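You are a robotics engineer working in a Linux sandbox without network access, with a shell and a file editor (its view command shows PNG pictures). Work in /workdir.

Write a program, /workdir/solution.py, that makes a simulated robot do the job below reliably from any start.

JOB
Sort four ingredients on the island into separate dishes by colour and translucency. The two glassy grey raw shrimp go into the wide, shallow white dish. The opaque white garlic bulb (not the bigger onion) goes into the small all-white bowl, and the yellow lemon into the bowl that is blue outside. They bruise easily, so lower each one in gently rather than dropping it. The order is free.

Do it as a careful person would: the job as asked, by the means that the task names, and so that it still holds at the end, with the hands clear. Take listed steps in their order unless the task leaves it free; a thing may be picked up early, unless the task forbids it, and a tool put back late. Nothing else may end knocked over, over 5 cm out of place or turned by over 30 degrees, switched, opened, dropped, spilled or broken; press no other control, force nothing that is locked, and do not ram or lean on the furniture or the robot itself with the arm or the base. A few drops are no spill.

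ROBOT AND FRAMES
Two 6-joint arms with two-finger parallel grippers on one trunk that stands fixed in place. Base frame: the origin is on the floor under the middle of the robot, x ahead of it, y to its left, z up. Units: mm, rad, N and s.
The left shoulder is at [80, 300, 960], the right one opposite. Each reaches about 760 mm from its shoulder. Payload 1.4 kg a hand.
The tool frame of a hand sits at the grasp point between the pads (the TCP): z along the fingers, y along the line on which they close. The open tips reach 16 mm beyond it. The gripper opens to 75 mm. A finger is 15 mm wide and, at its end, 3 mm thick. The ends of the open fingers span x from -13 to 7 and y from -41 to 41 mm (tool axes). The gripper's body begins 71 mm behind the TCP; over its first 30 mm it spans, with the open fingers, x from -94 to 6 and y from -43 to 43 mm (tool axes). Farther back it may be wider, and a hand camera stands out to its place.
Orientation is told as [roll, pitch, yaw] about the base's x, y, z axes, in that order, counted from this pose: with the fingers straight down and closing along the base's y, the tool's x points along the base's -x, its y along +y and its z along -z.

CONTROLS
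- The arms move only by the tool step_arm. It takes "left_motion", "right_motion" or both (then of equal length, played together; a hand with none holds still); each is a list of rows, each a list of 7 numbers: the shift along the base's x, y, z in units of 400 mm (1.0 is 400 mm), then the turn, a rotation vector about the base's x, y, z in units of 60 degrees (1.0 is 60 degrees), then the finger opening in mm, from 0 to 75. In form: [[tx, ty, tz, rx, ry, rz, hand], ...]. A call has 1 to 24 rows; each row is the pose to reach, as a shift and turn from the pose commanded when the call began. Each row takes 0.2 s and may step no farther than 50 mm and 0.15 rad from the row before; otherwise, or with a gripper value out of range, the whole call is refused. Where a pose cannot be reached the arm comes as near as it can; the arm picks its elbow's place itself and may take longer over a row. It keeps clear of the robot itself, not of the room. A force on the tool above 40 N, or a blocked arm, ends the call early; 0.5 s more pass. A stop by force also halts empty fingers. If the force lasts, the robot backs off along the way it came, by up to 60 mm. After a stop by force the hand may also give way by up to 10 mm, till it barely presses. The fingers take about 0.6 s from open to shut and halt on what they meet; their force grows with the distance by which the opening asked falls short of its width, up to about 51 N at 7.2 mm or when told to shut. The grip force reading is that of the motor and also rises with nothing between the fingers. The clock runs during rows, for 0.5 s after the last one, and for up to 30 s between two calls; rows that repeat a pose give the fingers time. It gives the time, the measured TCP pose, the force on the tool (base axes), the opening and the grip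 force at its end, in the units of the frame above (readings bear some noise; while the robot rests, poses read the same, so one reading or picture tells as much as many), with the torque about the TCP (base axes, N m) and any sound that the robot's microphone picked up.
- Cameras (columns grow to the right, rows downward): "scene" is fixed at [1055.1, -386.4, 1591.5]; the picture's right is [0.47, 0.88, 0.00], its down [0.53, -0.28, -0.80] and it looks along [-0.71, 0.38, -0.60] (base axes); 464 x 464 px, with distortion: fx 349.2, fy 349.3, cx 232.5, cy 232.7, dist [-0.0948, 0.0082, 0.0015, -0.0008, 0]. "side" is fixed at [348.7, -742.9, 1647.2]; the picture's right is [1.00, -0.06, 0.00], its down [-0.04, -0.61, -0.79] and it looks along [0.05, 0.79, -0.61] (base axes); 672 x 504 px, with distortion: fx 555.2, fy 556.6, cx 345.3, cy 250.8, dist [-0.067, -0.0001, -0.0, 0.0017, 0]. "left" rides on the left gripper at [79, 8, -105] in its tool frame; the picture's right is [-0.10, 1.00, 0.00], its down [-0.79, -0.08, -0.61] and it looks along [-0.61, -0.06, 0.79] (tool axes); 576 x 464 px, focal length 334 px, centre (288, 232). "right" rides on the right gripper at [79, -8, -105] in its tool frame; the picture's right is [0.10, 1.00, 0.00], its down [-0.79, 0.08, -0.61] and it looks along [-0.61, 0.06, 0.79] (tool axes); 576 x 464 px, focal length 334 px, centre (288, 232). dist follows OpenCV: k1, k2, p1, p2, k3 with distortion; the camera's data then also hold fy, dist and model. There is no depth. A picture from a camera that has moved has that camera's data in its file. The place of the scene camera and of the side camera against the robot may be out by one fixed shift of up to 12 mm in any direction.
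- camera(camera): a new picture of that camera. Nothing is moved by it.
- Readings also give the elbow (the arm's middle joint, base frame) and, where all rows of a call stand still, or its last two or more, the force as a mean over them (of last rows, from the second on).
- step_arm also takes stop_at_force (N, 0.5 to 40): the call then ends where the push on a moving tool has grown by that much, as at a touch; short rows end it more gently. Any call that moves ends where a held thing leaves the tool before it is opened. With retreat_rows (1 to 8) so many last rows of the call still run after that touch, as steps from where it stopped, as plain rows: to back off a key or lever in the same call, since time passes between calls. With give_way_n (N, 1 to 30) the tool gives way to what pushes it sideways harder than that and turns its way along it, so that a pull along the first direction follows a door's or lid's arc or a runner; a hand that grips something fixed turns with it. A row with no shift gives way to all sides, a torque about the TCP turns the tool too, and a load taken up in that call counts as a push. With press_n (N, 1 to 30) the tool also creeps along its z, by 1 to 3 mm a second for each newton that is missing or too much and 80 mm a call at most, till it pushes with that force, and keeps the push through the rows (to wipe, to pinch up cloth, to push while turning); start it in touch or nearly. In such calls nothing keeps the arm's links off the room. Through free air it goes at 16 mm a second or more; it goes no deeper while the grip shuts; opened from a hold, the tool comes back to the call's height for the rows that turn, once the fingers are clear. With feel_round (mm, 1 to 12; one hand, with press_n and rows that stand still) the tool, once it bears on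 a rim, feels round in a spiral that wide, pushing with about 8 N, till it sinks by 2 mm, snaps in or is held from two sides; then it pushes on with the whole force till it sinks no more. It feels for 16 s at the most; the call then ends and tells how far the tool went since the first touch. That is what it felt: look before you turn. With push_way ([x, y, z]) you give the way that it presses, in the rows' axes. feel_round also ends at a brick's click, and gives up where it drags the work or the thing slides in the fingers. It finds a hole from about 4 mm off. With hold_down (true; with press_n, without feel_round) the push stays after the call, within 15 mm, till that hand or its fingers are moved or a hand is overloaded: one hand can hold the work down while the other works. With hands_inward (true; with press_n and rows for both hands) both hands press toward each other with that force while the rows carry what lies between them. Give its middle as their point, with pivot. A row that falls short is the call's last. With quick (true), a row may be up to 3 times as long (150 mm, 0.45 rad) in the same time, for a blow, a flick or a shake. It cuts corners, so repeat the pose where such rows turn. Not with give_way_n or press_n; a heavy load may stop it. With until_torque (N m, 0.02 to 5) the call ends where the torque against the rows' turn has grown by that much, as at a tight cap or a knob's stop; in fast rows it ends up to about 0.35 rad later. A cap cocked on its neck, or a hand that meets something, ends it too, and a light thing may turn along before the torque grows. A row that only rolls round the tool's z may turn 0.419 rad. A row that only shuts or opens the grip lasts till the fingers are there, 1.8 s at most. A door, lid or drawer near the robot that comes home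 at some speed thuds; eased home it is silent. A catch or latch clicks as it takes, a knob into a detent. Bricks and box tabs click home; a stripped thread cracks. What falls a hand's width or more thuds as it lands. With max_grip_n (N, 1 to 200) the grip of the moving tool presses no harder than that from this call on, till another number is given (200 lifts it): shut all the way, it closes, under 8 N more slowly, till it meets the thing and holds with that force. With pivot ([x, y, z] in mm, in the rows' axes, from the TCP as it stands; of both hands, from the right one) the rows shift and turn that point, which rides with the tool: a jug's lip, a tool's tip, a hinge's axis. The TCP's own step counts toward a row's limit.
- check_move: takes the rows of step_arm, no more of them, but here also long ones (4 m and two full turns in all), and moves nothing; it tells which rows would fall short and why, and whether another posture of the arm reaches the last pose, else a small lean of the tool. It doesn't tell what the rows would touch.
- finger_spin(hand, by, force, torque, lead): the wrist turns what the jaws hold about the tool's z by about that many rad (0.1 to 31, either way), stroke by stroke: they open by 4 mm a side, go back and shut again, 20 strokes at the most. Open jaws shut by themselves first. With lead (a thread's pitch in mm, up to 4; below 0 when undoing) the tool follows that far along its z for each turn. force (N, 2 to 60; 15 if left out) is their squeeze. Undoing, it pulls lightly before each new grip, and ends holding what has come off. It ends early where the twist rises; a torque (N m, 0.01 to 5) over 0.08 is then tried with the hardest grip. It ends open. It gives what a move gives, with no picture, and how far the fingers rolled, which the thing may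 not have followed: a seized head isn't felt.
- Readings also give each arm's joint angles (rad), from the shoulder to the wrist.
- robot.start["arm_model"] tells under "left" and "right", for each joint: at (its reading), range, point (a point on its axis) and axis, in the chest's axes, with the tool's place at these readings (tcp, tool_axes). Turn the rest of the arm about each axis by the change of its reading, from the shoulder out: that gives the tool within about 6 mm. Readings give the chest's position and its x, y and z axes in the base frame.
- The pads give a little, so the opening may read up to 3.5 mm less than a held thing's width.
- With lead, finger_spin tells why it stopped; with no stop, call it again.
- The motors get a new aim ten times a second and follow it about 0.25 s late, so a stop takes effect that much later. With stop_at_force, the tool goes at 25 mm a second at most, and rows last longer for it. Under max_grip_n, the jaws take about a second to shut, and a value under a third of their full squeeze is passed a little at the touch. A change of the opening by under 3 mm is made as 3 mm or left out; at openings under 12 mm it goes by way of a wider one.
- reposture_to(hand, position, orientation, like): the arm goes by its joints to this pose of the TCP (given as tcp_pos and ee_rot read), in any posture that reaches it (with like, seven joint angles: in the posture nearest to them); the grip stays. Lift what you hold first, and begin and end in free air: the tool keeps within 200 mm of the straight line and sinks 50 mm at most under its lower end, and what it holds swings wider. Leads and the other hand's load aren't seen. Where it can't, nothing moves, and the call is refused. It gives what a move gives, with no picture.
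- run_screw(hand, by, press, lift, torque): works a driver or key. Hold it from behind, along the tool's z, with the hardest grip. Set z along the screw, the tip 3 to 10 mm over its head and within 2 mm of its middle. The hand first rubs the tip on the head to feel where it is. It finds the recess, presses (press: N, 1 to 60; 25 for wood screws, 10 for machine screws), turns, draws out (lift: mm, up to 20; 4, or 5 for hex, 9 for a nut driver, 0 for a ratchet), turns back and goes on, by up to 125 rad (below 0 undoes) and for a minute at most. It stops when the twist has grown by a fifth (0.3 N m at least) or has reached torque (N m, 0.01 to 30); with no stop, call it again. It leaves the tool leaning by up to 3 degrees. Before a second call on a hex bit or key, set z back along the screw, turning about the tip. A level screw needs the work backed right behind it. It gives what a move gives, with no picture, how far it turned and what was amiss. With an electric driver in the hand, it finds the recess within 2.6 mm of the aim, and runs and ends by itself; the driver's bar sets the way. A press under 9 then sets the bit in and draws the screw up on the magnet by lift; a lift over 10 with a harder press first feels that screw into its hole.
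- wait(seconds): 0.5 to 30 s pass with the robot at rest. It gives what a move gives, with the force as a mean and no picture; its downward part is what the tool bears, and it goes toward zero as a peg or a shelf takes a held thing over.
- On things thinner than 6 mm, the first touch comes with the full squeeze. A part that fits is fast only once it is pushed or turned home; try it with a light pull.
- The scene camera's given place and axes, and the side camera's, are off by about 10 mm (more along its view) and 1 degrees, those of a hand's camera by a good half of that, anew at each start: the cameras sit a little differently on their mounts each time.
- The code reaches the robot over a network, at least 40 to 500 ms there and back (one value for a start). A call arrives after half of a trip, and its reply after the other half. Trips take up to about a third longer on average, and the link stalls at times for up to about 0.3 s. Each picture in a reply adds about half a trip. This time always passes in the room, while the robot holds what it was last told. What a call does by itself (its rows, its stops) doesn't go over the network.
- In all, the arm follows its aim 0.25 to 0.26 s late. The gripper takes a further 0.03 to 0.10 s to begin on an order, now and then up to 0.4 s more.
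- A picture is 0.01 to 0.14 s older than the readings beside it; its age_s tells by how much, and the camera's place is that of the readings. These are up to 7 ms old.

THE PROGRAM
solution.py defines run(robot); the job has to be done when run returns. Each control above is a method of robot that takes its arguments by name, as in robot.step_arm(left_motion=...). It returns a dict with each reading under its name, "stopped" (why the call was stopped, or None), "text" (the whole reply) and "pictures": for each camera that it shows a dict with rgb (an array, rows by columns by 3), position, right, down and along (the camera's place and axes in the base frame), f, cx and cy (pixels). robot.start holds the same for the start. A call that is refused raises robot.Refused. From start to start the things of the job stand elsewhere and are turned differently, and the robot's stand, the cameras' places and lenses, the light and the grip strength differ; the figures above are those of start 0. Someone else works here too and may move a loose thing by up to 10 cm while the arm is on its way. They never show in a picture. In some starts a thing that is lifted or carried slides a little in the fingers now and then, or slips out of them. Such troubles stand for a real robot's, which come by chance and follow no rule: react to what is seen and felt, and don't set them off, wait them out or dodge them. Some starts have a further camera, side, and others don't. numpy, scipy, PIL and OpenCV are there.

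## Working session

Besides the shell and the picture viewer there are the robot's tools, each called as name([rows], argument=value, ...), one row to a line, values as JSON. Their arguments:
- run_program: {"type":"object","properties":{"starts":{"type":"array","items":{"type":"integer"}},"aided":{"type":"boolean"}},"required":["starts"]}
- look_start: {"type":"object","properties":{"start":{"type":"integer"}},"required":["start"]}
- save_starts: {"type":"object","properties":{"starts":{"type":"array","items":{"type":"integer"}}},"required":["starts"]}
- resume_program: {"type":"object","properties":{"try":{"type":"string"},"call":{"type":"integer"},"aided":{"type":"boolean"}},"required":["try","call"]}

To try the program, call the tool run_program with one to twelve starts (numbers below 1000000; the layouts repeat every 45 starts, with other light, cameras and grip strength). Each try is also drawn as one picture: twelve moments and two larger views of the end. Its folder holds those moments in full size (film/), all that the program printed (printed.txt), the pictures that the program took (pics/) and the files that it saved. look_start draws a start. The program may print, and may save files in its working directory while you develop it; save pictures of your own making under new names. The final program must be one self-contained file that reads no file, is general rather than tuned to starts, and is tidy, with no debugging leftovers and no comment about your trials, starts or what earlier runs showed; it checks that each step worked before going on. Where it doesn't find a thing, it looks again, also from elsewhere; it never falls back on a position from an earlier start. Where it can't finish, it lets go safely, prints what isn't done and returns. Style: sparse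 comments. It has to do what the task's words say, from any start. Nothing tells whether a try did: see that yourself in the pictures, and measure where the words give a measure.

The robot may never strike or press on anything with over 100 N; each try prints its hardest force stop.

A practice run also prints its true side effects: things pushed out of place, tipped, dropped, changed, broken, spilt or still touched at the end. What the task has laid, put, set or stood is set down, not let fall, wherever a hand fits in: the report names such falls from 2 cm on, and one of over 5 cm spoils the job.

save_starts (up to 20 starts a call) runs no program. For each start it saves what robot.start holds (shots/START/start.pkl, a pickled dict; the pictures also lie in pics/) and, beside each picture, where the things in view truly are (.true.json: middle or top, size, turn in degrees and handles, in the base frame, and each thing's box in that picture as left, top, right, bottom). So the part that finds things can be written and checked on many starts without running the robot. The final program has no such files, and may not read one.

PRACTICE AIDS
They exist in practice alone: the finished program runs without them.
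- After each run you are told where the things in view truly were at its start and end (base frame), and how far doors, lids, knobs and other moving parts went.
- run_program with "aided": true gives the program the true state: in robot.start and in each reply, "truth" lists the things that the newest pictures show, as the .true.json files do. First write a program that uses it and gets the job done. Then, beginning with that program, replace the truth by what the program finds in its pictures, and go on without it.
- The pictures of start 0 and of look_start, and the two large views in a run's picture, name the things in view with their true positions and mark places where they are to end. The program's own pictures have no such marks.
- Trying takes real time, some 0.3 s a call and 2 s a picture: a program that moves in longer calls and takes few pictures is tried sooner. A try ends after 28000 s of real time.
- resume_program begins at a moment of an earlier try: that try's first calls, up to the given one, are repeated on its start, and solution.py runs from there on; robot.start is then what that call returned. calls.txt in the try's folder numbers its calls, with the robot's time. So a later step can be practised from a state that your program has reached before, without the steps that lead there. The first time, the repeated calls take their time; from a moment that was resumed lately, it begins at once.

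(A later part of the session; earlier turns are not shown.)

```bash
cd /workdir && cat src/p1_geom.py src/p2_find.py
```

```text
"""Sorts two shrimp, a garlic bulb and a lemon into their dishes.

The hand cameras are located by matching the counter's speckles from picture to
picture, which also calibrates the arms. Each ingredient is then found, gripped,
lowered into its dish and checked there.
"""
from dataclasses import dataclass

import cv2
import numpy as np
from scipy.optimize import least_squares
from scipy.spatial.transform import Rotation

HANDS = {"left": 1, "right": -1}
COUNTER = 910.0
AREA = np.array([[240.0, -800.0], [960.0, 800.0]])
DOWN = np.diag([-1.0, 1.0, -1.0])
UP = np.array([0.0, 0.0, 1.0])
JOINTS = [0, 1, 3, 4, 5, 6]
TIPS = np.array([[4.0, -39.6, 16.0], [4.0, 39.6, 16.0]])

# An arm's unknowns and their spread: joint zeros, sag, camera shift and turn, shoulder shift.
ZEROS, SAG, MOUNT_SHIFT, MOUNT_TURN, SHOULDER = slice(0, 6), slice(6, 10), slice(10, 13), slice(13, 16), slice(16, 19)
SPREAD = np.r_[np.radians([0.7, 0.7, 0.9, 2.0, 2.0, 2.5]), np.radians([0.7] * 4),
               [7.0] * 3, np.radians([0.7] * 3), [10.0] * 3]
JITTER = np.r_[[0.6] * 3, np.radians([0.15] * 3)]


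# ---------------------------------------------------------------- geometry

def turn(vector):
    vector = np.asarray(vector, float)
    return Rotation.from_rotvec(vector.reshape(-1, 3)).as_matrix().reshape(*vector.shape, 3)


def turn_vector(matrix):
    return Rotation.from_matrix(matrix.reshape(-1, 3, 3)).as_rotvec().reshape(matrix.shape[:-1])


def inverse(matrix):
    return np.swapaxes(matrix, -1, -2)


def apply(matrix, vector):
    return np.einsum("...ij,...j->...i", matrix, vector)


def attitude(yaw, pitch, tilt=0.0):
    """Tool axes: fingers leaning by pitch toward yaw, and sideways by tilt."""
    yaw, pitch, tilt = (np.asarray(angle, float)[..., None] for angle in (yaw, pitch, tilt))
    return turn(yaw * UP) @ turn(tilt * (1, 0, 0)) @ turn(pitch * (0, -1, 0)) @ DOWN


def combinations(*choices):
    return [grid.ravel() for grid in np.meshgrid(*choices, indexing="ij")]


def wrapped(angle):
    return (angle + np.pi) % (2 * np.pi) - np.pi


def heading(angle):
    return np.stack([np.cos(angle), np.sin(angle)], axis=-1)


def elevation(vector):
    return np.arctan2(vector[2], np.linalg.norm(vector[:2]))


def at_height(xy, z):
    xy = np.asarray(xy, float)
    return np.concatenate([xy, np.broadcast_to(z, xy.shape[:-1])[..., None]], axis=-1)


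def blur(image, sigma):
    return cv2.GaussianBlur(np.asarray(image, np.float32), (0, 0), sigma)


def logs_of(rgb):
    return np.log(rgb.astype(np.float32) + 5)


def grow(mask, radius):
    disc = cv2.getStructuringElement(cv2.MORPH_ELLIPSE, (2 * radius + 1,) * 2)
    return cv2.dilate(mask.astype(np.uint8), disc) > 0


def newton_step(posture, pos, rot):
    """A change of the joints toward the pose, and how far off that still is."""
    tcp, tool, points, axes = posture
    weights = np.array([1, 1, 1, 200, 200, 200.0])
    error = np.concatenate([pos - tcp, turn_vector(rot @ inverse(tool))], axis=-1) * weights
    slopes = np.concatenate([np.cross(axes, tcp[..., None, :] - points), axes], axis=-1) * weights
    step = np.linalg.solve(slopes @ inverse(slopes) + 60 * np.eye(6), slopes @ error[..., None])[..., 0]
    return step / np.maximum(np.abs(step).max(axis=-1, keepdims=True) / 0.4, 1), np.linalg.norm(error, axis=-1)


class Chain:
    """Kinematics of one arm, for any number of postures at once."""

    def __init__(self, model, chest):
        self.rest = np.array(model["at"])[JOINTS]
        self.low, self.high = (np.array(model["range"])[JOINTS] + (0.06, -0.06)).T
        self.points = np.array(model["point"])[JOINTS] + chest
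        self.axes = np.array(model["axis"])[JOINTS]
        self.axes /= np.linalg.norm(self.axes, axis=1, keepdims=True)
        self.tcp = np.array(model["tcp"]) + chest
        self.tool = Rotation.from_matrix(np.array(model["tool_axes"]).T).as_matrix()
        upper, fore = np.diff(self.points[1:4], axis=0)
        straight = self.rest[2] - np.arctan2(np.cross(upper, fore) @ self.axes[2], upper @ fore)
        self.low[2] = max(self.low[2], straight + 0.2)

    def forward(self, q):
        """The tool's place and axes, and each joint's point and axis."""
        turns = turn((q - self.rest)[..., None] * self.axes)
        rot, shift = np.broadcast_to(np.eye(3), (*q.shape[:-1], 3, 3)), 0.0
        points, axes = [], []
        for i in range(6):
            points.append(rot @ self.points[i] + shift)
            axes.append(rot @ self.axes[i])
            rot = rot @ turns[..., i, :, :]
            shift = points[i] - rot @ self.points[i]
        return rot @ self.tcp + shift, rot @ self.tool, np.stack(points, -2), np.stack(axes, -2)

    def polish(self, q, pos, rot):
        for _ in range(4):
            q = q + newton_step(self.forward(q), pos, rot)[0]
        return q

    def load(self, q):
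        """The hand's weight as each joint feels it."""
        tcp, rot, points, axes = self.forward(q)
        lever = (tcp - 150 * rot[..., 2])[..., None, :] - points
        return np.sum(np.cross(lever, -UP) * axes, axis=-1) / 300

    def bent(self, q, errors):
        """Like forward, for the arm as it truly stands at these readings."""
        tcp, rot, points, axes = self.forward(q + errors[ZEROS] + self.load(q) * np.pad(errors[SAG], 1))
        return tcp + errors[SHOULDER], rot, points + errors[SHOULDER], axes


class Camera:
    def __init__(self, pos, rot, focal, centre):
        self.pos, self.rot, self.focal, self.centre = pos, rot, focal, centre

    def moved(self, change):
        return Camera(self.pos + change[:3], turn(change[3:]) @ self.rot, self.focal, self.centre)

    def project(self, points):
        local = (points - self.pos) @ self.rot
        return local[..., :2] / np.maximum(local[..., 2:], 1.0) * self.focal + self.centre

    def rays(self, pixels):
        return at_height((pixels - self.centre) / self.focal, 1.0) @ self.rot.T

    def on_plane(self, pixels, z):
        rays = self.rays(np.asarray(pixels, float))
        return self.pos + rays * ((z - self.pos[2]) / np.minimum(rays[..., 2:], -1e-3))


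def camera_of(picture):
    axes = Rotation.from_matrix(np.array([picture["right"], picture["down"], picture["along"]]).T).as_matrix()
    return Camera(np.array(picture["position"], float), axes, picture["f"], np.array([picture["cx"], picture["cy"]]))


class Plan:
    """A picture redrawn as a plan of a level plane; rows run along x, columns along y."""

    def __init__(self, view, z, step, coarsest, box=AREA):
        camera, shape = view.camera, view.rgb.shape
        self.step, self.z, self.origin = step, z, box[0]
        self._sample(camera, shape, np.ceil((box[1] - box[0]) / 20).astype(int) + 1, 20.0, coarsest)
        seen = np.argwhere(self.valid) * 20.0 + box[0]
        if len(seen) == 0:
            seen = box[:1]
        low, high = np.maximum(seen.min(0) - 20, box[0]), np.minimum(seen.max(0) + 20, box[1])
        self.origin = np.floor(low / step) * step
        self._sample(camera, shape, np.ceil((high - self.origin) / step).astype(int) + 1, step, coarsest)

    def _sample(self, camera, shape, size, step, coarsest):
        x = (self.origin[0] + step * np.arange(size[0]) - camera.pos[0]).astype(np.float32)[:, None]
        y = (self.origin[1] + step * np.arange(size[1]) - camera.pos[1]).astype(np.float32)[None, :]
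        drop = np.float32(self.z - camera.pos[2])
        u, v, depth = (a[0] * x + a[1] * y + a[2] * drop for a in camera.rot.T.astype(np.float32))
        depth = np.maximum(depth, 1)
        self.u = u / depth * np.float32(camera.focal) + np.float32(camera.centre[0])
        self.v = v / depth * np.float32(camera.focal) + np.float32(camera.centre[1])
        grain = depth ** 2 / np.float32(camera.focal * max(-drop, 1))
        self.valid = ((self.u > 1) & (self.u < shape[1] - 2) & (self.v > 1) & (self.v < shape[0] - 2)
                      & (grain < coarsest) & (drop < 0))

    def draw(self, image):
        return cv2.remap(np.asarray(image, np.float32), self.u, self.v, cv2.INTER_LINEAR)

    def place(self, cell):
        return self.origin + np.asarray(cell) * self.step


# ---------------------------------------------------------------- locating the cameras

class View:
    """One picture of a hand camera."""

    def __init__(self, rgb, arm):
        self.rgb, self.q, self.gap = rgb, arm.q, arm.gap
        self.hand, self.chain, self.lens = arm.hand, arm.chain, arm.lens
        tcp, rot, points, axes = arm.chain.forward(arm.q)
        joints = np.vstack([np.cross(axes, tcp + rot @ arm.lens.pos - points).T, axes.T])
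        self.basis = SPREAD * np.hstack([joints, (joints * arm.chain.load(arm.q))[:, 1:5], np.kron(np.eye(2), rot),
                                         np.eye(6)[:, :3]])
        self.matched = 0

    def locate(self, errors, jitter):
        tcp, rot, _, _ = self.chain.bent(self.q, errors)
        camera = self.lens.moved(np.r_[errors[MOUNT_SHIFT], errors[MOUNT_TURN]])
        self.camera = Camera(tcp + rot @ camera.pos, rot @ camera.rot, camera.focal, camera.centre).moved(jitter)

    def map_speckles(self):
        plan = Plan(self, COUNTER, 1.25, 3.0)
        logs = plan.draw(logs_of(self.rgb))
        warmth, light = logs[..., 0] - logs[..., 2], logs.mean(axis=2)
        detail = np.dstack([blur(warmth, 1.0) - blur(warmth, 5), blur(light, 0.8) - blur(light, 4)])
        busy = blur(np.abs(detail), 2).max(axis=2) > 0.045
        plain = ~grow(busy | ~plan.valid | (light < np.log(60)), 2)
        detail *= plain[..., None]
        strength = np.sqrt(blur(detail ** 2, 8) / (blur(plain, 8)[..., None] + 1e-3)) + 0.002
        self.speckles = np.int8(np.clip(np.rint(20 * detail / strength), -127, 127))
        self.cover = cv2.blur(100 * np.uint8(plain), (29, 29))
        self.corner, self.mapped_with = plan.origin, self.camera


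def shared_patches(new, old):
    """Cells of the new view's speckle map that the old one covers too, and the offset between both."""
    offset = np.rint((new.corner - old.corner) / 1.25).astype(int)
    cells = np.argwhere(new.cover[15:-15:16, 15:-15:16] > 85) * 16 + 15
    cells = cells[np.all((cells + offset >= 0) & (cells + offset < old.cover.shape), axis=1)]
    return cells[old.cover[tuple((cells + offset).T)] > 60], offset


def match_speckles(new, old, search, half=14, most=60):
    """Pixels of the two views that show the same spots of the counter."""
    cells, offset = shared_patches(new, old)
    pad, side = half + search, 2 * search
    field = np.pad(np.float32(old.speckles), ((pad, pad), (pad, pad), (0, 0)))
    found = []
    for i, j in cells[np.linspace(0, len(cells) - 1, min(most, len(cells))).astype(int)]:
        patch = np.float32(new.speckles[i - half:i + half + 1, j - half:j + half + 1])
        k, m = offset + (i, j)
        fit = cv2.matchTemplate(field[k:k + 2 * pad + 1, m:m + 2 * pad + 1], patch, cv2.TM_CCORR)
        _, best, _, (b, a) = cv2.minMaxLoc(fit)
        if not (0 < a < side and 0 < b < side) or best <= 0.35 * np.sum(patch ** 2):
            continue
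        before, after = np.array([fit[a - 1, b], fit[a, b - 1]]), np.array([fit[a + 1, b], fit[a, b + 1]])
        shift = np.array([a, b]) - search + 0.5 * (before - after) / (before + after - 2 * best - 1e-6)
        fit[max(0, a - 4):a + 5, max(0, b - 4):b + 5] = 0
        if fit.max() < 0.7 * best:
            found.append(np.r_[i, j, shift])
    found = np.reshape(found, (-1, 4))
    shifts = found[:, 2:]
    allowed = 1.5 + 0.15 * np.linalg.norm(found[:, None, :2] - found[:, :2], axis=2)
    agree = np.linalg.norm(shifts[:, None] - shifts, axis=2) < np.minimum(allowed, 8)
    found = found[agree.sum(axis=1) >= 4]
    here = new.corner + 1.25 * found[:, :2]
    return (new.mapped_with.project(at_height(here, COUNTER)),
            old.mapped_with.project(at_height(here + 1.25 * found[:, 2:], COUNTER)))


def transfer(a, b, pixels_a, pixels_b):
    """Pixel error of carrying counter spots from camera a to b, and its slopes for both."""
    spots = a.on_plane(pixels_a, COUNTER)
    from_a, from_b = spots - a.pos, spots - b.pos
    local = from_b @ b.rot
    slope = (b.rot.T[None, :2] - (local[:, :2] / local[:, 2:])[..., None] * b.rot[:, 2])
    slope *= b.focal / local[:, 2, None, None]
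    along = slope - (slope @ (from_a / from_a[:, 2:])[..., None]) * UP
    slopes = np.concatenate([along, np.cross(from_a[:, None], along),
                             -slope, -np.cross(from_b[:, None], slope)], axis=2)
    return b.project(spots) - pixels_b, slopes


class Atlas:
    """All views, adjusted together with the errors of both arms."""

    def __init__(self):
        self.views, self.links = [], []
        self.unknowns = np.zeros(2 * len(SPREAD))

    def columns(self, hand):
        return np.arange(len(SPREAD)) + len(SPREAD) * list(HANDS).index(hand)

    def errors(self, hand):
        return self.unknowns[self.columns(hand)] * SPREAD

    def add(self, view):
        view.locate(self.errors(view.hand), np.zeros(6))
        self.views.append(view)
        self.unknowns = np.r_[self.unknowns, np.zeros(6)]
        settled = sum(v.hand == view.hand and v.matched > 20 for v in self.views) >= 6
        self.link(len(self.views) - 1, 10 if settled else 30)
        self.adjust()

    def link(self, index, search):
        view = self.views[index]
        view.map_speckles()
        earlier = sorted(range(index), key=lambda k: -len(shared_patches(view, self.views[k])[0]))
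        chosen = earlier[:3] + [k for k in earlier[3:] if self.views[k].hand != view.hand][:1]
        for k in chosen:
            pixels = match_speckles(view, self.views[k], search)
            if len(pixels[0]) >= 5:
                self.links.append((index, k, *pixels))
                view.matched += len(pixels[0])
                self.views[k].matched += len(pixels[0])

    def relink(self):
        """Matches all views anew, now that their places are nearly right."""
        self.links = []
        for view in self.views:
            view.matched = 0
        for index in range(len(self.views)):
            self.link(index, 12)
        self.adjust()

    def adjust(self):
        parts = [(np.r_[self.columns(v.hand), 2 * len(SPREAD) + 6 * i + np.arange(6)],
                  np.hstack([v.basis, np.diag(JITTER)])) for i, v in enumerate(self.views)]
        for tolerance in (8.0, 3.0, 1.2, 1.2):
            normal, pull = np.eye(len(self.unknowns)), self.unknowns.copy()
            for a, b, pixels_a, pixels_b in self.links:
                error, slopes = transfer(self.views[a].camera, self.views[b].camera, pixels_a, pixels_b)
                weight = 2.0 / (1 + np.sum(error ** 2, axis=1) / tolerance ** 2)
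                weighted = (slopes * weight[:, None, None]).reshape(-1, 12).T
                block, force = weighted @ slopes.reshape(-1, 12), weighted @ error.ravel()
                ends = ((slice(0, 6), *parts[a]), (slice(6, 12), *parts[b]))
                for rows, columns, basis in ends:
< truncated lines 335-466 >
... least_seen, step=2.0):
    """For each place of a dish's middle, the share of its rim that shows as an edge."""
    radius, z = WALLS[kind][-1] + (1.5, COUNTER)
    reach = int(radius / step) + 4
    low = np.floor(box[0] / step) * step - reach * step
    size = np.ceil((box[1] - low) / step).astype(int) + reach
    total = np.zeros((*size, 3), np.float32)
    for sight in sights:
        plan = Plan(sight, z, step, 5.0, np.array([low, low + (size - 2) * step]))
        logs = plan.draw(blur(logs_of(sight.rgb), 0.7))
        valid = ~grow(~plan.valid | (plan.draw(sight.free) < 0.5), 2)
        gx, gy = (cv2.Sobel(logs, cv2.CV_32F, *order, scale=1 / 8) for order in ((0, 1), (1, 0)))
        power = np.mean(gx * gx + gy * gy, axis=2) + 0.015 ** 2
        edges = np.dstack([np.mean(gx * gx - gy * gy, axis=2), np.mean(2 * gx * gy, axis=2), power])
        i, j = np.rint((plan.origin - low) / step).astype(int)
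        part = total[i:i + len(valid), j:j + valid.shape[1]]
        part += (edges * (valid / power)[..., None])[:len(part), :part.shape[1]]
    total /= np.maximum(total[..., 2:], 1)
    dx, dy = np.mgrid[-reach:reach + 1, -reach:reach + 1] * step
    ring = np.exp(-0.5 * ((np.hypot(dx, dy) - radius) / 1.6) ** 2)
    angle = 2 * np.arctan2(dy, dx)
    cos, sin, seen = (cv2.filter2D(total[..., k], -1, np.float32(ring * weight / ring.sum()),
                                   borderType=cv2.BORDER_CONSTANT)
                      for k, weight in enumerate((np.cos(angle), np.sin(angle), 1)))
    inner = (slice(reach, -reach),) * 2
    return ((cos + sin) / np.maximum(seen, least_seen))[inner], low + reach * step


def peaks(field, count, least, apart):
    """Cells of the highest local maxima, with their values."""
    top = cv2.dilate(field, np.ones((2 * apart + 1,) * 2, np.uint8))
    cells = np.argwhere((field >= top) & (field > least))
    return sorted(((cell, float(field[tuple(cell)])) for cell in cells), key=lambda peak: -peak[1])[:count]


def rim_edges(sight, ring):
    """For each point of the ring, how clearly an edge runs along it; NaN where it is out of sight."""
    pixels, shown = sight.camera.project(ring), sight.shows(ring)
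    along = (np.roll(pixels, -1, axis=0) - np.roll(pixels, 1, axis=0))[shown]
    along /= np.linalg.norm(along, axis=1, keepdims=True) + 1e-6
    across = along[:, ::-1] * (1, -1)
    u, v = np.int32(np.rint(pixels[shown] + across * np.array([-1.5, 0, 1.5])[:, None, None])).T
    slopes = sight.slopes[v, u].astype(float)
    true, false = (np.mean(np.einsum("pkcd,pd->pkc", slopes, way) ** 2, axis=(1, 2)) for way in (across, along))
    edges = np.full(len(ring), np.nan)
    edges[shown] = (true - 3 * false) / (true + 3 * false + 40)
    return edges


def rim_score(sights, ring, least_seen):
    edges = np.reshape([rim_edges(sight, ring) for sight in sights], (-1, len(ring)))
    counts = np.sum(~np.isnan(edges), axis=0)
    total = np.sum(np.nansum(edges, axis=0) / np.maximum(counts, 1))
    return float(total / max(np.count_nonzero(counts), least_seen * len(ring)))


def rim_in_place(sight, vessel):
    """Whether the picture shows the rim within a few millimetres of its known place."""
    ring = vessel.ring(vessel.radius, vessel.top, 72)
    shifts = np.stack(combinations(np.arange(-9, 10, 3), np.arange(-9, 10, 2), (-2, 0, 2)), axis=1)
    return max(rim_score([sight], ring + shift, 0.35) for shift in shifts) > 0.57


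def find_rims(sights, kind, box=AREA, least_seen=0.8):
    votes, origin = rim_votes(sights, kind, box, least_seen)
    rims = []
    for cell, vote in peaks(votes, 5, 0.2, 20):
        near = np.argwhere(votes > 0.8 * vote)
        near = near[np.abs(near - cell).max(axis=1) <= 2]
        rim = Vessel(kind, origin + 2.0 * np.average(near, axis=0, weights=votes[tuple(near.T)] - 0.8 * vote))
        steep = [sight for sight in sights if elevation(sight.camera.pos - at_height(rim.xy, rim.top)) > 0.26]
        rim.score = rim_score(steep, rim.ring(rim.radius, rim.top, 72), least_seen)
        rims.append(rim)
    return sorted((rim for rim in rims if rim.score > 0.5), key=lambda rim: -rim.score)


def vessel_colours(sights, vessel):
    """How blue the outer wall is, and how light the inside."""
    radius, rise = WALLS[vessel.kind][-2]
    wall, inside = [np.empty((0, 3))], [np.empty((0, 3))]
    for sight in sights:
        ring = vessel.ring(radius + 3, COUNTER + rise, 72)
        out = at_height(ring[:, :2] - vessel.xy, -0.35 * radius)
        rays = sight.camera.pos - ring
        facing = np.sum(out * rays, axis=1) / np.linalg.norm(rays, axis=1) / radius
        wall.append(sight.colours_at(ring[facing > 0.15]))
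        inside.append(sight.colours_at(vessel.ring(0.7 * vessel.radius, vessel.top)))
    wall, inside = np.vstack(wall), np.vstack(inside)
    if len(wall) < 8 or len(inside) < 8:
        return None
    return np.median(wall[:, 2] - wall[:, 0]), np.median(inside.min(axis=1))


def find_vessels(sights):
    found = {}
    rims = find_rims(sights, "dish") + find_rims(sights, "bowl")
    for rim in sorted(rims, key=lambda rim: -rim.score):
        colours = vessel_colours(sights, rim)
        if colours is not None and colours[1] > -0.15 and all(rim.apart_from(other) for other in found.values()):
            found.setdefault("dish" if rim.kind == "dish" else "blue bowl" if colours[0] > 0.4 else "white bowl", rim)
    return found


# ---------------------------------------------------------------- ingredients

@dataclass
class Shape:
    """Ellipsoids about the middle of a thing that lies on a level top, and the colour that tells it."""
    middles: np.ndarray
    radii: np.ndarray
    rise: float
    cue: str
    contrast: tuple
    blob: float
    yaws: tuple = (0.0,)
    sides: tuple = (1,)
    heart: tuple = (0.0, 0.0, 0.0)


def egg(*radii):
    return np.zeros((1, 3)), np.array([radii])


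# Along a shrimp from head to tail: x, y, radius.
SPINE = np.array([[17.5, -9, 5.2], [14, -4, 8], [11.5, 2.5, 7.6], [6, 7.5, 7.2], [-2, 9, 6.3],
                  [-9.5, 6.5, 5.2], [-14, 2, 3.7], [-17, -1.5, 3], [-18, -5.5, 2.5], [-18, -9, 3.2]])
SHAPES = {
    "shrimp": Shape(at_height(SPINE[:, :2], 0.0), np.minimum(SPINE[:, 2:] * (1.1, 1.1, 0.92), (9, 9, 6.5)), 6.5,
                    "pink", (0.028, 0.16), 6.0, tuple(np.arange(12) * np.pi / 6), (1, -1), (6.0, 3.0, 0.0)),
    "garlic": Shape(*egg(27.0, 27.0, 21.5), 21.0, "pink", (0.02, 0.16), 15.0),
    "lemon": Shape(*egg(38.5, 29.0, 28.5), 28.5, "yellow", (0.6, 1.2), 15.0, tuple(np.arange(4) * np.pi / 4)),
    "jar lid": Shape(*egg(21.0, 21.0, 13.0), 94.0, "yellow", (0.5, 1.2), 11.0),
}


@dataclass
class Thing:
    kind: str
    pos: np.ndarray
    rot: np.ndarray
    score: float = 0.0

    @property
    def yaw(self):
        return np.arctan2(self.rot[1, 0], self.rot[0, 0])

    @property
    def bottom(self):
        return self.pos[2] - SHAPES[self.kind].rise

    def outside(self, origin, rays):
        """By how many mm each ray passes the thing."""
        shape = SHAPES[self.kind]
        start = ((origin - self.pos) @ self.rot - shape.middles) / shape.radii
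        rays = rays @ self.rot
        along = rays @ (start / shape.radii).T
        miss = np.sum(start ** 2, axis=1) - along ** 2 / (rays ** 2 @ shape.radii.T ** -2.0)
        return np.min((np.sqrt(np.maximum(miss, 0)) - 1) * shape.radii[:, 1], axis=1)

    def skin(self):
        shape = SHAPES[self.kind]
        ball = ball_points(14 if self.kind == "shrimp" else 120)
        return self.pos + (shape.middles[:, None] + shape.radii[:, None] * ball).reshape(-1, 3) @ self.rot.T


def ball_points(count):
    z = np.linspace(-1, 1, count)
    return at_height(heading(2.39996 * np.arange(count)) * np.sqrt(1 - z ** 2)[:, None], z)


def support(xy, vessels):
    return next((float(v.floor(xy)) for v in vessels if v.covers(xy)), COUNTER)


def resting_places(kind, xy, vessels):
    """Where the middle of a thing seen at that spot may be: in a dish, or on the counter below its overhang."""
    rise = SHAPES[kind].rise
    for vessel in vessels:
        if vessel.covers(xy):
            floor = float(vessel.floor(xy))
            return [np.r_[xy, z + rise] for z in (floor, COUNTER) if z == floor or floor > COUNTER + 1.5 * rise]
    return [np.r_[xy, COUNTER + rise]]


def unhidden(sight, thing, vessels):
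    """Usable pixels in which no wall of a dish stands before the thing."""
    shape, xy = SHAPES[thing.kind], thing.pos[:2]
    clear = sight.usable(shape.cue, vessels).copy()
    for vessel in vessels:
        if vessel.holds(thing):
            clear &= fill_hull(sight, vessel.ring(vessel.radius - 3, vessel.top))
            continue
        lowest = 0 if (vessel.xy - xy) @ (sight.camera.pos[:2] - xy) > 0 else 2 * shape.rise + 3
        walls = [vessel.ring(r + 4, COUNTER + rise - 2) for r, rise in WALLS[vessel.kind][1:] if rise > lowest]
        if walls:
            clear &= ~fill_hull(sight, np.vstack([vessel.ring(vessel.radius + 2, vessel.top), *walls]))
    return clear


class Window:
    """The pixels round one place in one picture, against which a thing's outline is tried."""

    def __init__(self, sight, kind, pos, usable):
        shape = SHAPES[kind]
        cue = sight.cues[shape.cue]
        self.origin = sight.camera.pos
        distance = np.linalg.norm(pos - self.origin)
        self.pixel = distance / sight.camera.focal
        reach = np.max(np.linalg.norm(shape.middles, axis=1) + shape.radii[:, 0]) + 16
        stride = max(1, int(round(reach / self.pixel / 26)))
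        span = np.arange(-int(1.5 * reach / self.pixel), 1.5 * reach / self.pixel, stride).astype(int)
        pixels = np.stack(np.meshgrid(span, span), -1).reshape(-1, 2) + np.int32(sight.camera.project(pos))
        rays = sight.camera.rays(pixels)
        rays /= np.linalg.norm(rays, axis=1, keepdims=True)
        near = np.linalg.norm(np.cross(rays, pos - self.origin), axis=1) < reach
        pixels, self.all_rays = pixels[near], rays[near]
        u, v = np.clip(pixels, 0, np.array(cue.shape[::-1]) - 1).T
        self.used = (u == pixels[:, 0]) & (v == pixels[:, 1]) & usable[v, u]
        self.rays, self.values = self.all_rays[self.used], cue[v, u][self.used].astype(float)

    def regress(self, thing):
        """Misfit of each pixel, the outline's correlation with the picture, and its contrast."""
        inside = 0.5 - 0.5 * np.tanh(thing.outside(self.origin, self.rays) / (0.8 + self.pixel))
        inside, values = inside - inside.mean(), self.values - self.values.mean()
        contrast = max(inside @ values, 0) / (inside @ inside + 1e-6)
        misfit = (values - contrast * inside) / (np.linalg.norm(values) + 1e-6)
        return misfit, np.sqrt(max(0, 1 - misfit @ misfit)) if contrast > 0 else 0.0, contrast

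    def shown(self, thing):
        """The share of the thing that can be seen, and the share of its surroundings."""
        inside = thing.outside(self.origin, self.all_rays) < 0
        return min(self.used[inside].sum() / max(inside.sum(), 1), 1.5 * self.used[~inside].mean())


def refine(window, start):
    """Slides and turns the thing on its support till its outline suits the picture best."""
    def placed(x):
        return Thing(start.kind, start.pos + (x[0], x[1], 0), turn(UP * x[2] / 20) @ start.rot)

    best = least_squares(lambda x: np.r_[0.002 * x, window.regress(placed(x))[0]], np.zeros(3),
                         method="lm", x_scale=5.0, ftol=1e-3, max_nfev=60)
    return placed(best.x)


def fit_thing(sight, kind, pos, vessels):
    shape = SHAPES[kind]
    window = Window(sight, kind, pos, unhidden(sight, Thing(kind, pos, np.eye(3)), vessels))
    if window.used.mean() < 0.3:
        return None

    def correlation(thing):
        return window.regress(thing)[1]

    rots = [turn(UP * yaw) * (1, side, side) for yaw in shape.yaws for side in shape.sides]
    tries = sorted((Thing(kind, pos - rot @ shape.heart, rot) for rot in rots), key=correlation, reverse=True)
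    fits = [refine(window, thing) for thing in tries[:1 + len(rots) // 12] if correlation(thing) > 0.3]
    return max(fits, key=correlation, default=None)


def likeness(sight, thing, vessels):
    """How well the picture shows the thing there, from 0 to 1; None if the place is out of sight."""
    local = (thing.pos - sight.camera.pos) @ sight.camera.rot
    if local[2] < 50 or np.abs(local[:2]).max() > local[2] or np.linalg.norm(local) > 620:
        return None
    window = Window(sight, thing.kind, thing.pos, unhidden(sight, thing, vessels))
    in_bowl = any(vessel.kind == "bowl" and vessel.holds(thing) for vessel in vessels)
    if window.shown(thing) < (0.25 if in_bowl else 0.55):
        return None
    _, correlation, contrast = window.regress(thing)
    low, high = SHAPES[thing.kind].contrast
    return correlation * min(1, contrast / low) * (contrast < high)


def candidates(sight, kind, vessels, box):
    """Places where the thing's colour stands out at about its size."""
    shape = SHAPES[kind]
    plan = Plan(sight, COUNTER + shape.rise + 2, 2.5, 4.0, box)
    weight = np.float32(plan.valid & (plan.draw(sight.usable(shape.cue, vessels)) > 0.9))
    values = plan.draw(sight.cues[shape.cue]) * weight
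    sigma = shape.blob / plan.step
    near, wide = blur(weight, sigma), blur(weight, 3 * sigma)
    response = (blur(values, sigma) / (near + 1e-3) - blur(values, 3 * sigma) / (wide + 1e-3)) * (near > 0.6)
    cells = peaks(np.float32(response), 5, 0.3 * shape.contrast[0], 6)
    return [pos for cell, _ in cells for pos in resting_places(kind, plan.place(cell), vessels)]


def find_things(sights, kind, vessels, box=AREA):
    """Things of that kind on which the pictures agree, the surest first."""
    fits = []
    for sight in sights:
        for pos in candidates(sight, kind, vessels, box):
            thing = fit_thing(sight, kind, pos, vessels)
            if thing is not None:
                thing.score = likeness(sight, thing, vessels) or 0.0
                fits.append(thing)
    distinct = []
    for thing in sorted(fits, key=lambda t: -t.score):
        if thing.score > 0.55 and all(np.linalg.norm(thing.pos - t.pos) > 20 for t in distinct):
            distinct.append(thing)
    for thing in distinct:
        scores = sorted((s for s in (likeness(sight, thing, vessels) for sight in sights) if s is not None), reverse=True)
        scores = scores[:max(2, (2 * len(scores) + 2) // 3)]
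        thing.score = sum(scores) / max(len(scores), min(2, len(sights)))
    return sorted((thing for thing in distinct if thing.score > 0.6), key=lambda t: -t.score)


def measure_slide(sight, load, way):
    """How far along that way the held thing is from where it was thought to be."""
    window = Window(sight, load.kind, load.pos + 6 * way, sight.free)
    slides = np.arange(-6.0, 24.0)
    fits = [window.regress(Thing(load.kind, load.pos + slide * way, load.rot))[1] for slide in slides]
    return slides[np.argmax(fits)] if max(fits) > 0.45 else 0.0
```

```bash
cd /workdir && cat src/p3_arm.py src/p4_plan.py
```

```text
# ---------------------------------------------------------------- the gripper and what it must keep clear of

# Sections of a finger: z, front x, thickness.
FINGER = np.array([[16, -6, 3], [0, -15, 6.5], [-10, -23, 10], [-46, -52, 24], [-48, -75, 24], [-60, -75, 24]], float)


def finger_corners(gap, side, sections=FINGER):
    return np.array([[[x, side * (gap / 2 + y), z] for x, y in ((front, 0), (front, thick), (7, thick), (7, 0))]
                     for z, front, thick in sections])


def box_corners(low, high):
    return np.array([[[low[0], low[1], z], [low[0], high[1], z], [high[0], high[1], z], [high[0], low[1], z]]
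                     for z in (low[2], high[2])], float)


def edge_points(corners, apart):
    """Points along the edges of a solid that is given by its four-cornered sections."""
    starts = np.vstack([corners.reshape(-1, 3), corners[:-1].reshape(-1, 3)])
    ends = np.vstack([np.roll(corners, 1, axis=1).reshape(-1, 3), corners[1:].reshape(-1, 3)])
    return np.vstack([np.linspace(a, b, int(np.linalg.norm(a - b) / apart) + 1, endpoint=False)
                      for a, b in zip(starts, ends)])


def finger_points(gap):
    return np.vstack([edge_points(finger_corners(gap, side), 9.0) for side in (1, -1)])


# The rails, the body, the wrist, the camera's stalk and the camera.
HOUSING = np.vstack([edge_points(box_corners(low, high), 14.0) for low, high in (
    ((-75, -50, -75), (7, 50, -60)), ((-94, -43, -101), (6, 43, -71)), ((-110, -30, -190), (-12, 30, -101)),
    ((6, -18, -135), (70, 18, -105)), ((70, -24, -132), (102, 24, -96)))])


def clear_of_gripper(view, pos, rot):
    parts = [finger_corners(view.gap, side, FINGER[:4]) for side in (1, -1)]
    parts.append(box_corners((-75, -62, -80), (7, 62, -47)))
    hidden = np.any([fill_hull(view, pos + part.reshape(-1, 3) @ rot.T) for part in parts], axis=0)
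    bottom = np.arange(len(hidden))[:, None] > 0.72 * len(hidden)
    return ~grow(hidden | np.maximum.accumulate(hidden & bottom, axis=0), 4)


def signed_distances(outline, size=260):
    solid = np.zeros((size, size), np.uint8)
    cv2.fillPoly(solid, [np.int32(np.rint(outline[:, ::-1]))], 1)
    outside, inside = (cv2.distanceTransform(m, cv2.DIST_L2, cv2.DIST_MASK_PRECISE) for m in (1 - solid, solid))
    return outside - inside


def wall_distances(wall):
    """Distances from a dish by radius and height: as if it were solid below its overhang, and as if it were full."""
    rim = wall[-1] + (4, 1)
    return (signed_distances(np.vstack([wall, rim, (rim[0], 0), (0, 0)])),
            signed_distances(np.vstack([(0, rim[1]), rim, wall[-2:0:-1] + (5, -3), (wall[1, 0] + 6, 0), (0, 0)])))


WALL_DISTANCES = {kind: wall_distances(wall) for kind, wall in WALLS.items()}


def distance_from(obstacle, points):
    if isinstance(obstacle, Vessel):
        tables = WALL_DISTANCES[obstacle.kind]
        cells = tuple(np.clip(cell + 0.5, 0, len(tables[0]) - 1).astype(int)
                      for cell in (np.linalg.norm(points[..., :2] - obstacle.xy, axis=-1), points[..., 2] - COUNTER))
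        return np.maximum(*(table[cells].min(axis=-1) for table in tables))
    offset = points - obstacle.pos
    if obstacle.kind == "jar lid":
        return np.maximum(np.linalg.norm(offset[..., :2], axis=-1) - 25, offset[..., 2] - 12).min(axis=-1)
    shape = SHAPES[obstacle.kind]
    radii = np.max(np.abs(shape.middles) + shape.radii, axis=0) + 3
    return (np.linalg.norm(offset @ obstacle.rot / radii, axis=-1).min(axis=-1) - 1) * radii.min()


def clearance(points, obstacles):
    """The least distance from each set of points to the dishes and things."""
    return np.min([np.full(points.shape[:-2], 200.0), *(distance_from(other, points) for other in obstacles)], axis=0)


def placed_at(pos, rot, points):
    return pos[..., None, :] + points @ inverse(rot)


def headroom(points):
    return points[..., 2].min(axis=-1) - COUNTER


# ---------------------------------------------------------------- the arms

class Setback(Exception):
    """A step did not work and has to be tried anew."""


class Arm:
    """One arm. Poses are the true ones, as far as the atlas has calibrated them."""

    def __init__(self, start, hand, atlas):
        self.hand, self.atlas = hand, atlas
        self.chain = Chain(start["arm_model"][hand], np.array(start["chest position"]))
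        self.read(start)
        self.sent, self.opening, self.held = self.q, 75.0, None
        tcp, rot, _, _ = self.chain.forward(self.q)
        camera = camera_of(start["pictures"][hand])
        self.lens = Camera((camera.pos - tcp) @ rot, rot.T @ camera.rot, camera.focal, camera.centre)
        self.tip_shift = np.zeros(3)

    def read(self, reply):
        rot = Rotation.from_euler("xyz", reply[self.hand + "_ee_rot"]).as_matrix() @ DOWN
        q = np.array(reply[self.hand + "_joint angles"])[JOINTS]
        self.q = self.chain.polish(q, np.array(reply[self.hand + "_tcp_pos"]), rot)
        self.gap = reply[self.hand + "_finger_gap"]

    def view(self, picture):
        camera = camera_of(picture)
        rot = camera.rot @ self.lens.rot.T
        self.q = self.chain.polish(self.q, camera.pos - rot @ self.lens.pos, rot)
        return View(np.asarray(picture["rgb"]), self)

    def calibrate_tips(self, views):
        """Finds where the fingertips are against the camera, whose mount differs."""
        pixels = fingertip_pixels(views, self.lens.project(TIPS))
        if pixels is not None:
            fit = least_squares(lambda shift: (self.lens.project(TIPS + shift) - pixels).ravel(), np.zeros(3))
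            if np.linalg.norm(fit.x) < 25 and np.abs(fit.fun).max() < 3:
                self.tip_shift = fit.x
                return
        self.tip_shift = -self.atlas.errors(self.hand)[MOUNT_SHIFT]

    def forward(self, q):
        errors = self.atlas.errors(self.hand)
        tcp, rot, points, axes = self.chain.bent(q, errors)
        mount = turn(errors[MOUNT_TURN])
        offset = self.lens.pos + errors[MOUNT_SHIFT] + mount @ (self.tip_shift - self.lens.pos)
        return tcp + rot @ offset, rot @ mount, points, axes

    @property
    def pose(self):
        return self.forward(self.q)[:2]

    def pose_in(self, view):
        rot = view.camera.rot @ self.lens.rot.T
        return view.camera.pos + rot @ (self.tip_shift - self.lens.pos), rot

    def sight(self, view):
        return Sight(view, clear_of_gripper(view, *self.pose_in(view)))

    def load_at(self, tcp, rot):
        """The held thing as it stands in the room at that pose of the hand."""
        return Thing(self.held.kind, tcp + rot @ self.held.pos, rot @ self.held.rot)

    def holds_load(self):
        return self.held is not None and self.gap > RECIPES[self.held.kind].widths[0]

    def release_opening(self):
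        return min(75.0, self.gap + (12 if self.held.kind == "shrimp" else 9))

    def bearing(self, pos):
        offset = pos[..., :2] - self.chain.points[0, :2]
        return np.arctan2(offset[..., 1], offset[..., 0])

    def distance(self, pos):
        return np.linalg.norm(pos[:2] - self.chain.points[1, :2])

    def solve(self, pos, rot, spare=0.05):
        """Joint angles for the poses, and which of them are within reach."""
        low, high = self.chain.low + spare, self.chain.high - spare
        q = np.tile([0.0, 0.7, 1.5, 0.6, np.pi / 2, 0.0], (len(pos), 1))
        q[:, 0] = -self.bearing(pos)
        q[:, 5] = np.clip(wrapped(np.arctan2(-rot[:, 0, 1], rot[:, 1, 1]) + q[:, 0]), low[5], high[5])
        busy = np.arange(len(pos))
        for _ in range(25):
            if len(busy) == 0:
                break
            step, error = newton_step(self.forward(q[busy]), pos[busy], rot[busy])
            q[busy] = np.clip(q[busy] + step, low, high)
            busy = busy[error > 0.3]
        return q, ~np.isin(np.arange(len(pos)), busy)

    def leanings(self, pos, rot):
        outward = np.r_[heading(self.bearing(pos) - np.pi / 2), 0]
        return turn(np.radians(np.arange(0, 62, 3))[:, None] * outward) @ rot

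    def first_reached(self, pos, rots):
        q, reached = self.solve(np.broadcast_to(pos, (len(rots), 3)), rots)
        return q[np.argmax(reached)] if reached.any() else None

    def reach(self, pos, rot):
        """Joint angles for the pose, the fingers leaning outward as little as it takes; None if there are none."""
        return self.first_reached(pos, self.leanings(pos, rot))

    def aim(self, point, height, rot):
        """Like reach, for a pose at that height whose picture shows the point well clear of the fingers."""
        rots = self.leanings(point, rot)
        sight, lens = rots @ (-np.sin(0.3), 0, np.cos(0.3)), rots @ self.lens.pos
        distance = (height + lens[:, 2] - point[2]) / np.maximum(-sight[:, 2], 0.2)
        return self.first_reached(at_height((point - sight * distance[:, None] - lens)[:, :2], height), rots)

    def path(self, start, goal, step):
        """Postures between two, no farther apart than the step at the tool."""
        for count in range(1, 400):
            postures = np.linspace(start, goal, count + 1)
            tcp, rot, _, _ = self.chain.forward(postures)
            if (np.linalg.norm(np.diff(tcp, axis=0), axis=1).max() <= step
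                    and np.linalg.norm(turn_vector(rot[1:] @ inverse(rot[:-1])), axis=1).max() <= 0.12):
                break
        return postures[1:]

    def hull(self, q, gap):
        """Points of the hand and of the underside of the arm."""
        tcp, rot, joints, _ = self.forward(q)
        links = np.moveaxis(np.linspace(joints[..., 2, :], joints[..., 3, :], 10), 0, -2) - 40 * UP
        return np.concatenate([placed_at(tcp, rot, np.vstack([finger_points(gap), HOUSING])), links], axis=-2)

    def rows(self, postures):
        tcp, rot, _, _ = self.chain.forward(np.vstack([self.sent, postures]))
        return np.hstack([(tcp[1:] - tcp[0]) / 400, turn_vector(rot[1:] @ rot[0].T) / np.radians(60),
                          np.full((len(postures), 1), self.opening)]).tolist()
# ---------------------------------------------------------------- planning

@dataclass
class Recipe:
    """Where a kind of ingredient goes and how it is gripped."""
    count: int
    vessel: str
    opening: float
    force: float
    widths: tuple
    standoff: float


RECIPES = {
    "lemon": Recipe(1, "blue bowl", 75.0, 14.0, (44.0, 69.0), 55.0),
    "garlic": Recipe(1, "white bowl", 75.0, 12.0, (34.0, 66.0), 52.0),
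    "shrimp": Recipe(2, "dish", 48.0, 4.5, (5.0, 42.0), 32.0),
}
PUSH, SHUT = 70.0, 3.0


@dataclass
class Target:
    """A pose of the hand, the joint angles for it, and those for a short way before it."""
    pos: np.ndarray
    rot: np.ndarray
    q: np.ndarray
    before: np.ndarray
    spot: np.ndarray
    cost: float


def cheapest_first(cost, size):
    """The options of finite cost, in batches."""
    order = np.argsort(cost)[:np.isfinite(cost).sum()]
    return [order[first:first + size] for first in range(0, len(order), size)]


def grip_spots(thing):
    """Spots where the pads may take the thing, the hand's yaw for each, and its cost."""
    if thing.kind == "shrimp":
        index, half, skew = combinations(np.arange(2, 6), (0, np.pi), (-0.2, 0, 0.2))
        spine = SHAPES["shrimp"].middles @ thing.rot.T
        along = spine[index + 1] - spine[index - 1]
        yaws = np.arctan2(along[:, 1], along[:, 0]) + half + skew
        return thing.pos + spine[index], yaws, 2.0 * np.abs(index - 3) + 15 * np.abs(skew)
    if thing.kind == "lemon":
        half, skew = combinations((0, np.pi), (-0.2, -0.1, 0, 0.1, 0.2))
        return np.tile(thing.pos, (len(half), 1)), thing.yaw + half + skew, 150 * skew ** 2
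    return np.tile(thing.pos, (24, 1)), np.arange(24) * np.pi / 12, np.zeros(24)


def way_out(rot):
    """Up and back from a grip, along the faces of the pads."""
    way = UP - rot[..., 2] - rot[..., 1] * rot[..., 2:, 1]
    return way / np.linalg.norm(way, axis=-1, keepdims=True)


def plan_grip(arm, thing, vessel, obstacles, earlier=None):
    recipe, flat = RECIPES[thing.kind], thing.kind == "shrimp"
    spots, yaws, costs = grip_spots(thing)
    index, pitch, tilt, aside = combinations(np.arange(len(yaws)), np.radians(np.arange(-20, 51, 10)),
                                             np.arange(-2, 3) * (0.1 if flat else 0.16),
                                             np.arange(-1, 2) * (10 if flat else 4))
    swivel = np.abs(wrapped(yaws[index] - arm.bearing(thing.pos)))
    best_pitch = 0.2 if flat else 0.4
    cost = (costs[index] + 4 * swivel + 10 * np.abs(pitch - best_pitch) + (90 if flat else 14) * np.abs(tilt)
            + 6 * (aside != 0))
    rot = attitude(yaws[index], pitch, tilt)
    # For a far bowl the fingers lie nearly level, so the thing has to hang from their tips to get down into it.
    stretch = 0.0 if flat else np.interp(arm.distance(vessel.xy), (620, 700), (0, 1))
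    pad = (0, 0, 10) if flat else (-3 + 4 * stretch, 0, 6 * stretch)
    pos = spots[index] - rot @ pad + aside[:, None] * rot[..., 1]
    if thing.kind == "lemon":
        pos += 9 * stretch * at_height(heading(yaws[index]), 0.0)
    rise = thing.bottom + (1 if flat else 4) - placed_at(pos, rot, finger_points(recipe.opening))[..., 2].min(axis=1)
    pos[:, 2] += rise if flat else np.maximum(rise, 0)
    cost += 0 if flat else np.maximum(rise, 0)
    if earlier is not None:
        cost += 8 * np.linalg.norm(turn_vector(rot @ earlier.rot.T), axis=1)

    lifts = np.linspace(0, recipe.standoff, 4)[:, None, None]
    best = None
    for batch in cheapest_first(np.where(swivel < 2.2, cost, np.inf), 80):
        if best is not None and best.cost < cost[batch[0]]:
            break
        lifted = clearance(thing.skin() + (lifts * way_out(rot[batch]))[:, :, None], obstacles)
        batch = batch[(clearance(placed_at(pos[batch], rot[batch], finger_points(recipe.opening)), obstacles) > 1)
                      & (lifted.min(axis=0) > np.minimum(lifted[0], 0) - 3)]
        if len(batch) == 0:
            continue
        q, reached = arm.solve(pos[batch], rot[batch])
        before, also = arm.solve(pos[batch] + recipe.standoff * way_out(rot[batch]), rot[batch])
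        hull = arm.hull(np.linspace(q, before, 3), recipe.opening)
        room = np.minimum(clearance(hull, obstacles).min(axis=0), 4 * headroom(hull[0, :, -len(HOUSING) - 10:]) / 5)
        total = np.where(reached & also & (room > 1), cost[batch] + 1.2 * np.maximum(16 - room, 0), np.inf)
        i = np.argmin(total)
        if total[i] < (np.inf if best is None else best.cost):
            best = Target(pos[batch[i]], rot[batch[i]], q[i], before[i], spots[index[batch[i]]], total[i])
    return best


def release_spots(arm, vessel):
    """Where in the dish the thing may be set down, and what each place costs."""
    if vessel.kind == "dish":
        offsets = np.stack(combinations(np.arange(-60, 61, 20), np.arange(-60, 61, 20)), axis=1)
        offsets = offsets[np.linalg.norm(offsets, axis=1) < 65]
        return vessel.xy + offsets, 0.08 * np.linalg.norm(offsets - (-10, 35 * HANDS[arm.hand]), axis=1)
    short = np.arange(-16, 33, 4.0)
    return vessel.xy - short[:, None] * heading(arm.bearing(vessel.xy)), 0.1 * np.abs(short)


def plan_release(arm, vessel, obstacles, grip_pitch):
    """The lowest pose over the dish's floor at which the fingers can open."""
    held, opening = arm.held, arm.release_opening()
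    spots, costs = release_spots(arm, vessel)
    swivels, pitches = np.radians([-30, -15, 0, 15, 30]), np.radians(np.arange(0, 76, 8 if vessel.kind == "dish" else 3))
    index, swivel, pitch = combinations(np.arange(len(spots)), swivels, pitches)
    rot = attitude(arm.bearing(vessel.xy) + swivel, pitch)
    pos = at_height(spots[index], COUNTER) - rot @ held.pos
    skin = placed_at(pos, rot, held.skin())
    pos[:, 2] += np.max(vessel.floor(skin) - skin[..., 2], axis=1) + 2
    reached = arm.solve(pos, rot, 0.03)[1]
    height = (pos + rot @ held.pos)[:, 2]
    cost = costs[index] + height - height.min() + 4 * np.abs(swivel) + 5 * np.abs(pitch - grip_pitch)
    kept, extra = combinations(np.flatnonzero(reached), (0, 2, 4, 7, 10, 14, 19, 25, 32))
    pos, rot, cost = pos[kept] + extra[:, None] * UP, rot[kept], cost[kept] + extra

    neighbours = [other for other in obstacles if other is not vessel]
    best = None
    for batch in cheapest_first(cost, 150):
        if best is not None and best.cost < cost[batch[0]]:
            break
        q, reached = arm.solve(pos[batch], rot[batch], 0.03)
        hull = arm.hull(q, opening)
        above_tips = hull[:, np.r_[finger_points(opening)[:, 2] < 0, np.ones(len(HOUSING) + 10, bool)]]
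        room = np.min([clearance(above_tips, obstacles), clearance(hull, obstacles) + 4, headroom(above_tips) - 4,
                       clearance(placed_at(pos[batch], rot[batch], held.skin()), neighbours) - 4], axis=0)
        total = np.where(reached & (room > 2.5), cost[batch] + 2.0 * np.maximum(6 - room, 0), np.inf)
        for i in np.argsort(total)[:3]:
            if total[i] >= (np.inf if best is None else best.cost):
                break
            at, axes = pos[batch[i]], rot[batch[i]]
            lift = vessel.top + 20 - placed_at(at, axes, held.skin())[:, 2].min()
            before = arm.reach(at + max(lift, 20) * UP - np.r_[6 * heading(arm.bearing(at)), 0], axes)
            if before is not None:
                best = Target(at, axes, q[i], before, at + axes @ held.pos, total[i])
    return best


def plan_push(arm, thing, obstacles):
    """The start and the end of a stroke of the shut fingers that slides a hemmed-in thing into the open."""
    ways, skin = at_height(heading(np.arange(24) * np.pi / 12), 0.0), thing.skin()
    track = clearance(skin + np.linspace(0, PUSH, 5)[:, None, None, None] * ways[:, None], obstacles)
    free = (track.min(axis=0) > min(track[0, 0], 0) - 3) & (thing.pos[0] + PUSH * ways[:, 0] > min(thing.pos[0], 380))
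    index, swivel, pitch, tilt, aside = combinations(np.flatnonzero(free), np.arange(-5, 6) * 0.4,
                                                     (-0.5, 0, 0.35, 0.65), (-0.85, -0.45, 0, 0.45, 0.85), (-8, 0, 8))
    way, rot = ways[index], attitude(arm.bearing(thing.pos) + swivel, pitch, tilt)
    behind = np.max((thing.pos - skin) @ ways.T, axis=0)[index] + 16
    pos = thing.pos - behind[:, None] * way + aside[:, None] * np.cross(UP, way) - 13 * rot[..., 2]
    fingers = finger_points(SHUT)
    tips = placed_at(pos, rot, fingers[fingers[:, 2] > 15])
    pos[:, 2] += max(thing.bottom + 2, thing.pos[2] - 12) - tips[..., 2].min(axis=1)
    back, stroke = 60 * way_out(rot), (PUSH + 10) * way
    corners = np.array([pos + back, pos, pos + stroke, pos + stroke + back])
    cost = (-np.minimum(track[-1], 40)[index] + 2 * np.abs(swivel) + 8 * np.abs(pitch) + 8 * np.abs(tilt)
            + np.abs(aside) + 6 * (way @ np.r_[heading(arm.bearing(thing.pos)), 0]))

    best = None
    for batch in cheapest_first(cost, 200):
        if best is not None and best[0].cost < cost[batch[0]]:
            break
        batch = batch[clearance(placed_at(pos[batch], rot[batch], fingers), obstacles) > 2]
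        batch = batch[arm.solve(pos[batch], rot[batch])[1]]
        hand = placed_at(np.linspace(corners[:-1, batch], corners[1:, batch], 3), rot[batch],
                         np.vstack([fingers, HOUSING]))
        room = np.min([clearance(hand, obstacles).min(axis=(0, 1)), clearance(hand[:, 0], [thing]).min(axis=0) + 4,
                       headroom(hand[0, 1, :, len(fingers):]) - 4], axis=0)
        total = np.where(room > 2, cost[batch] + 2 * np.maximum(8 - room, 0), np.inf)
        for i in np.argsort(total)[:5]:
            if total[i] >= (np.inf if best is None else best[0].cost):
                break
            at, axes = corners[:, batch[i]], rot[batch[i]]
            q, reached = arm.solve(at, np.tile(axes, (4, 1, 1)))
            if reached.all():
                best = (Target(at[1], axes, q[1], q[0], thing.pos, total[i]),
                        Target(at[2], axes, q[2], q[3], thing.pos + PUSH * way[batch[i]], total[i]))
    return best


def plan_route(arm, goal, obstacles):
    """Postures by way of which the hand and its load get to the goal, no higher than need be."""
    def room(postures):
        points = arm.hull(postures, arm.gap)
        if arm.held is not None:
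            points = np.concatenate([points, placed_at(*arm.forward(postures)[:2], arm.held.skin())], axis=1)
        return np.minimum(clearance(points, obstacles), headroom(points))

    ends = np.array([arm.q, goal])
    needed = min(16, room(ends).min() - 1)
    tcps, rots = arm.forward(ends)[:2]
    tried = []
    for height in (0, 990, 1015, 1040, 1070, 1100):
        stops = [arm.reach(at_height(tcp[:2], height), rot) for tcp, rot in zip(tcps, rots) if tcp[2] < height - 5]
        stops = [stop for stop in stops if stop is not None] + [goal]
        least = room(np.vstack([arm.path(a, b, 12.0) for a, b in zip([arm.q] + stops, stops)])).min()
        if least >= needed:
            return stops
        tried.append((least, stops))
    return max(tried, key=lambda option: option[0])[1]
```

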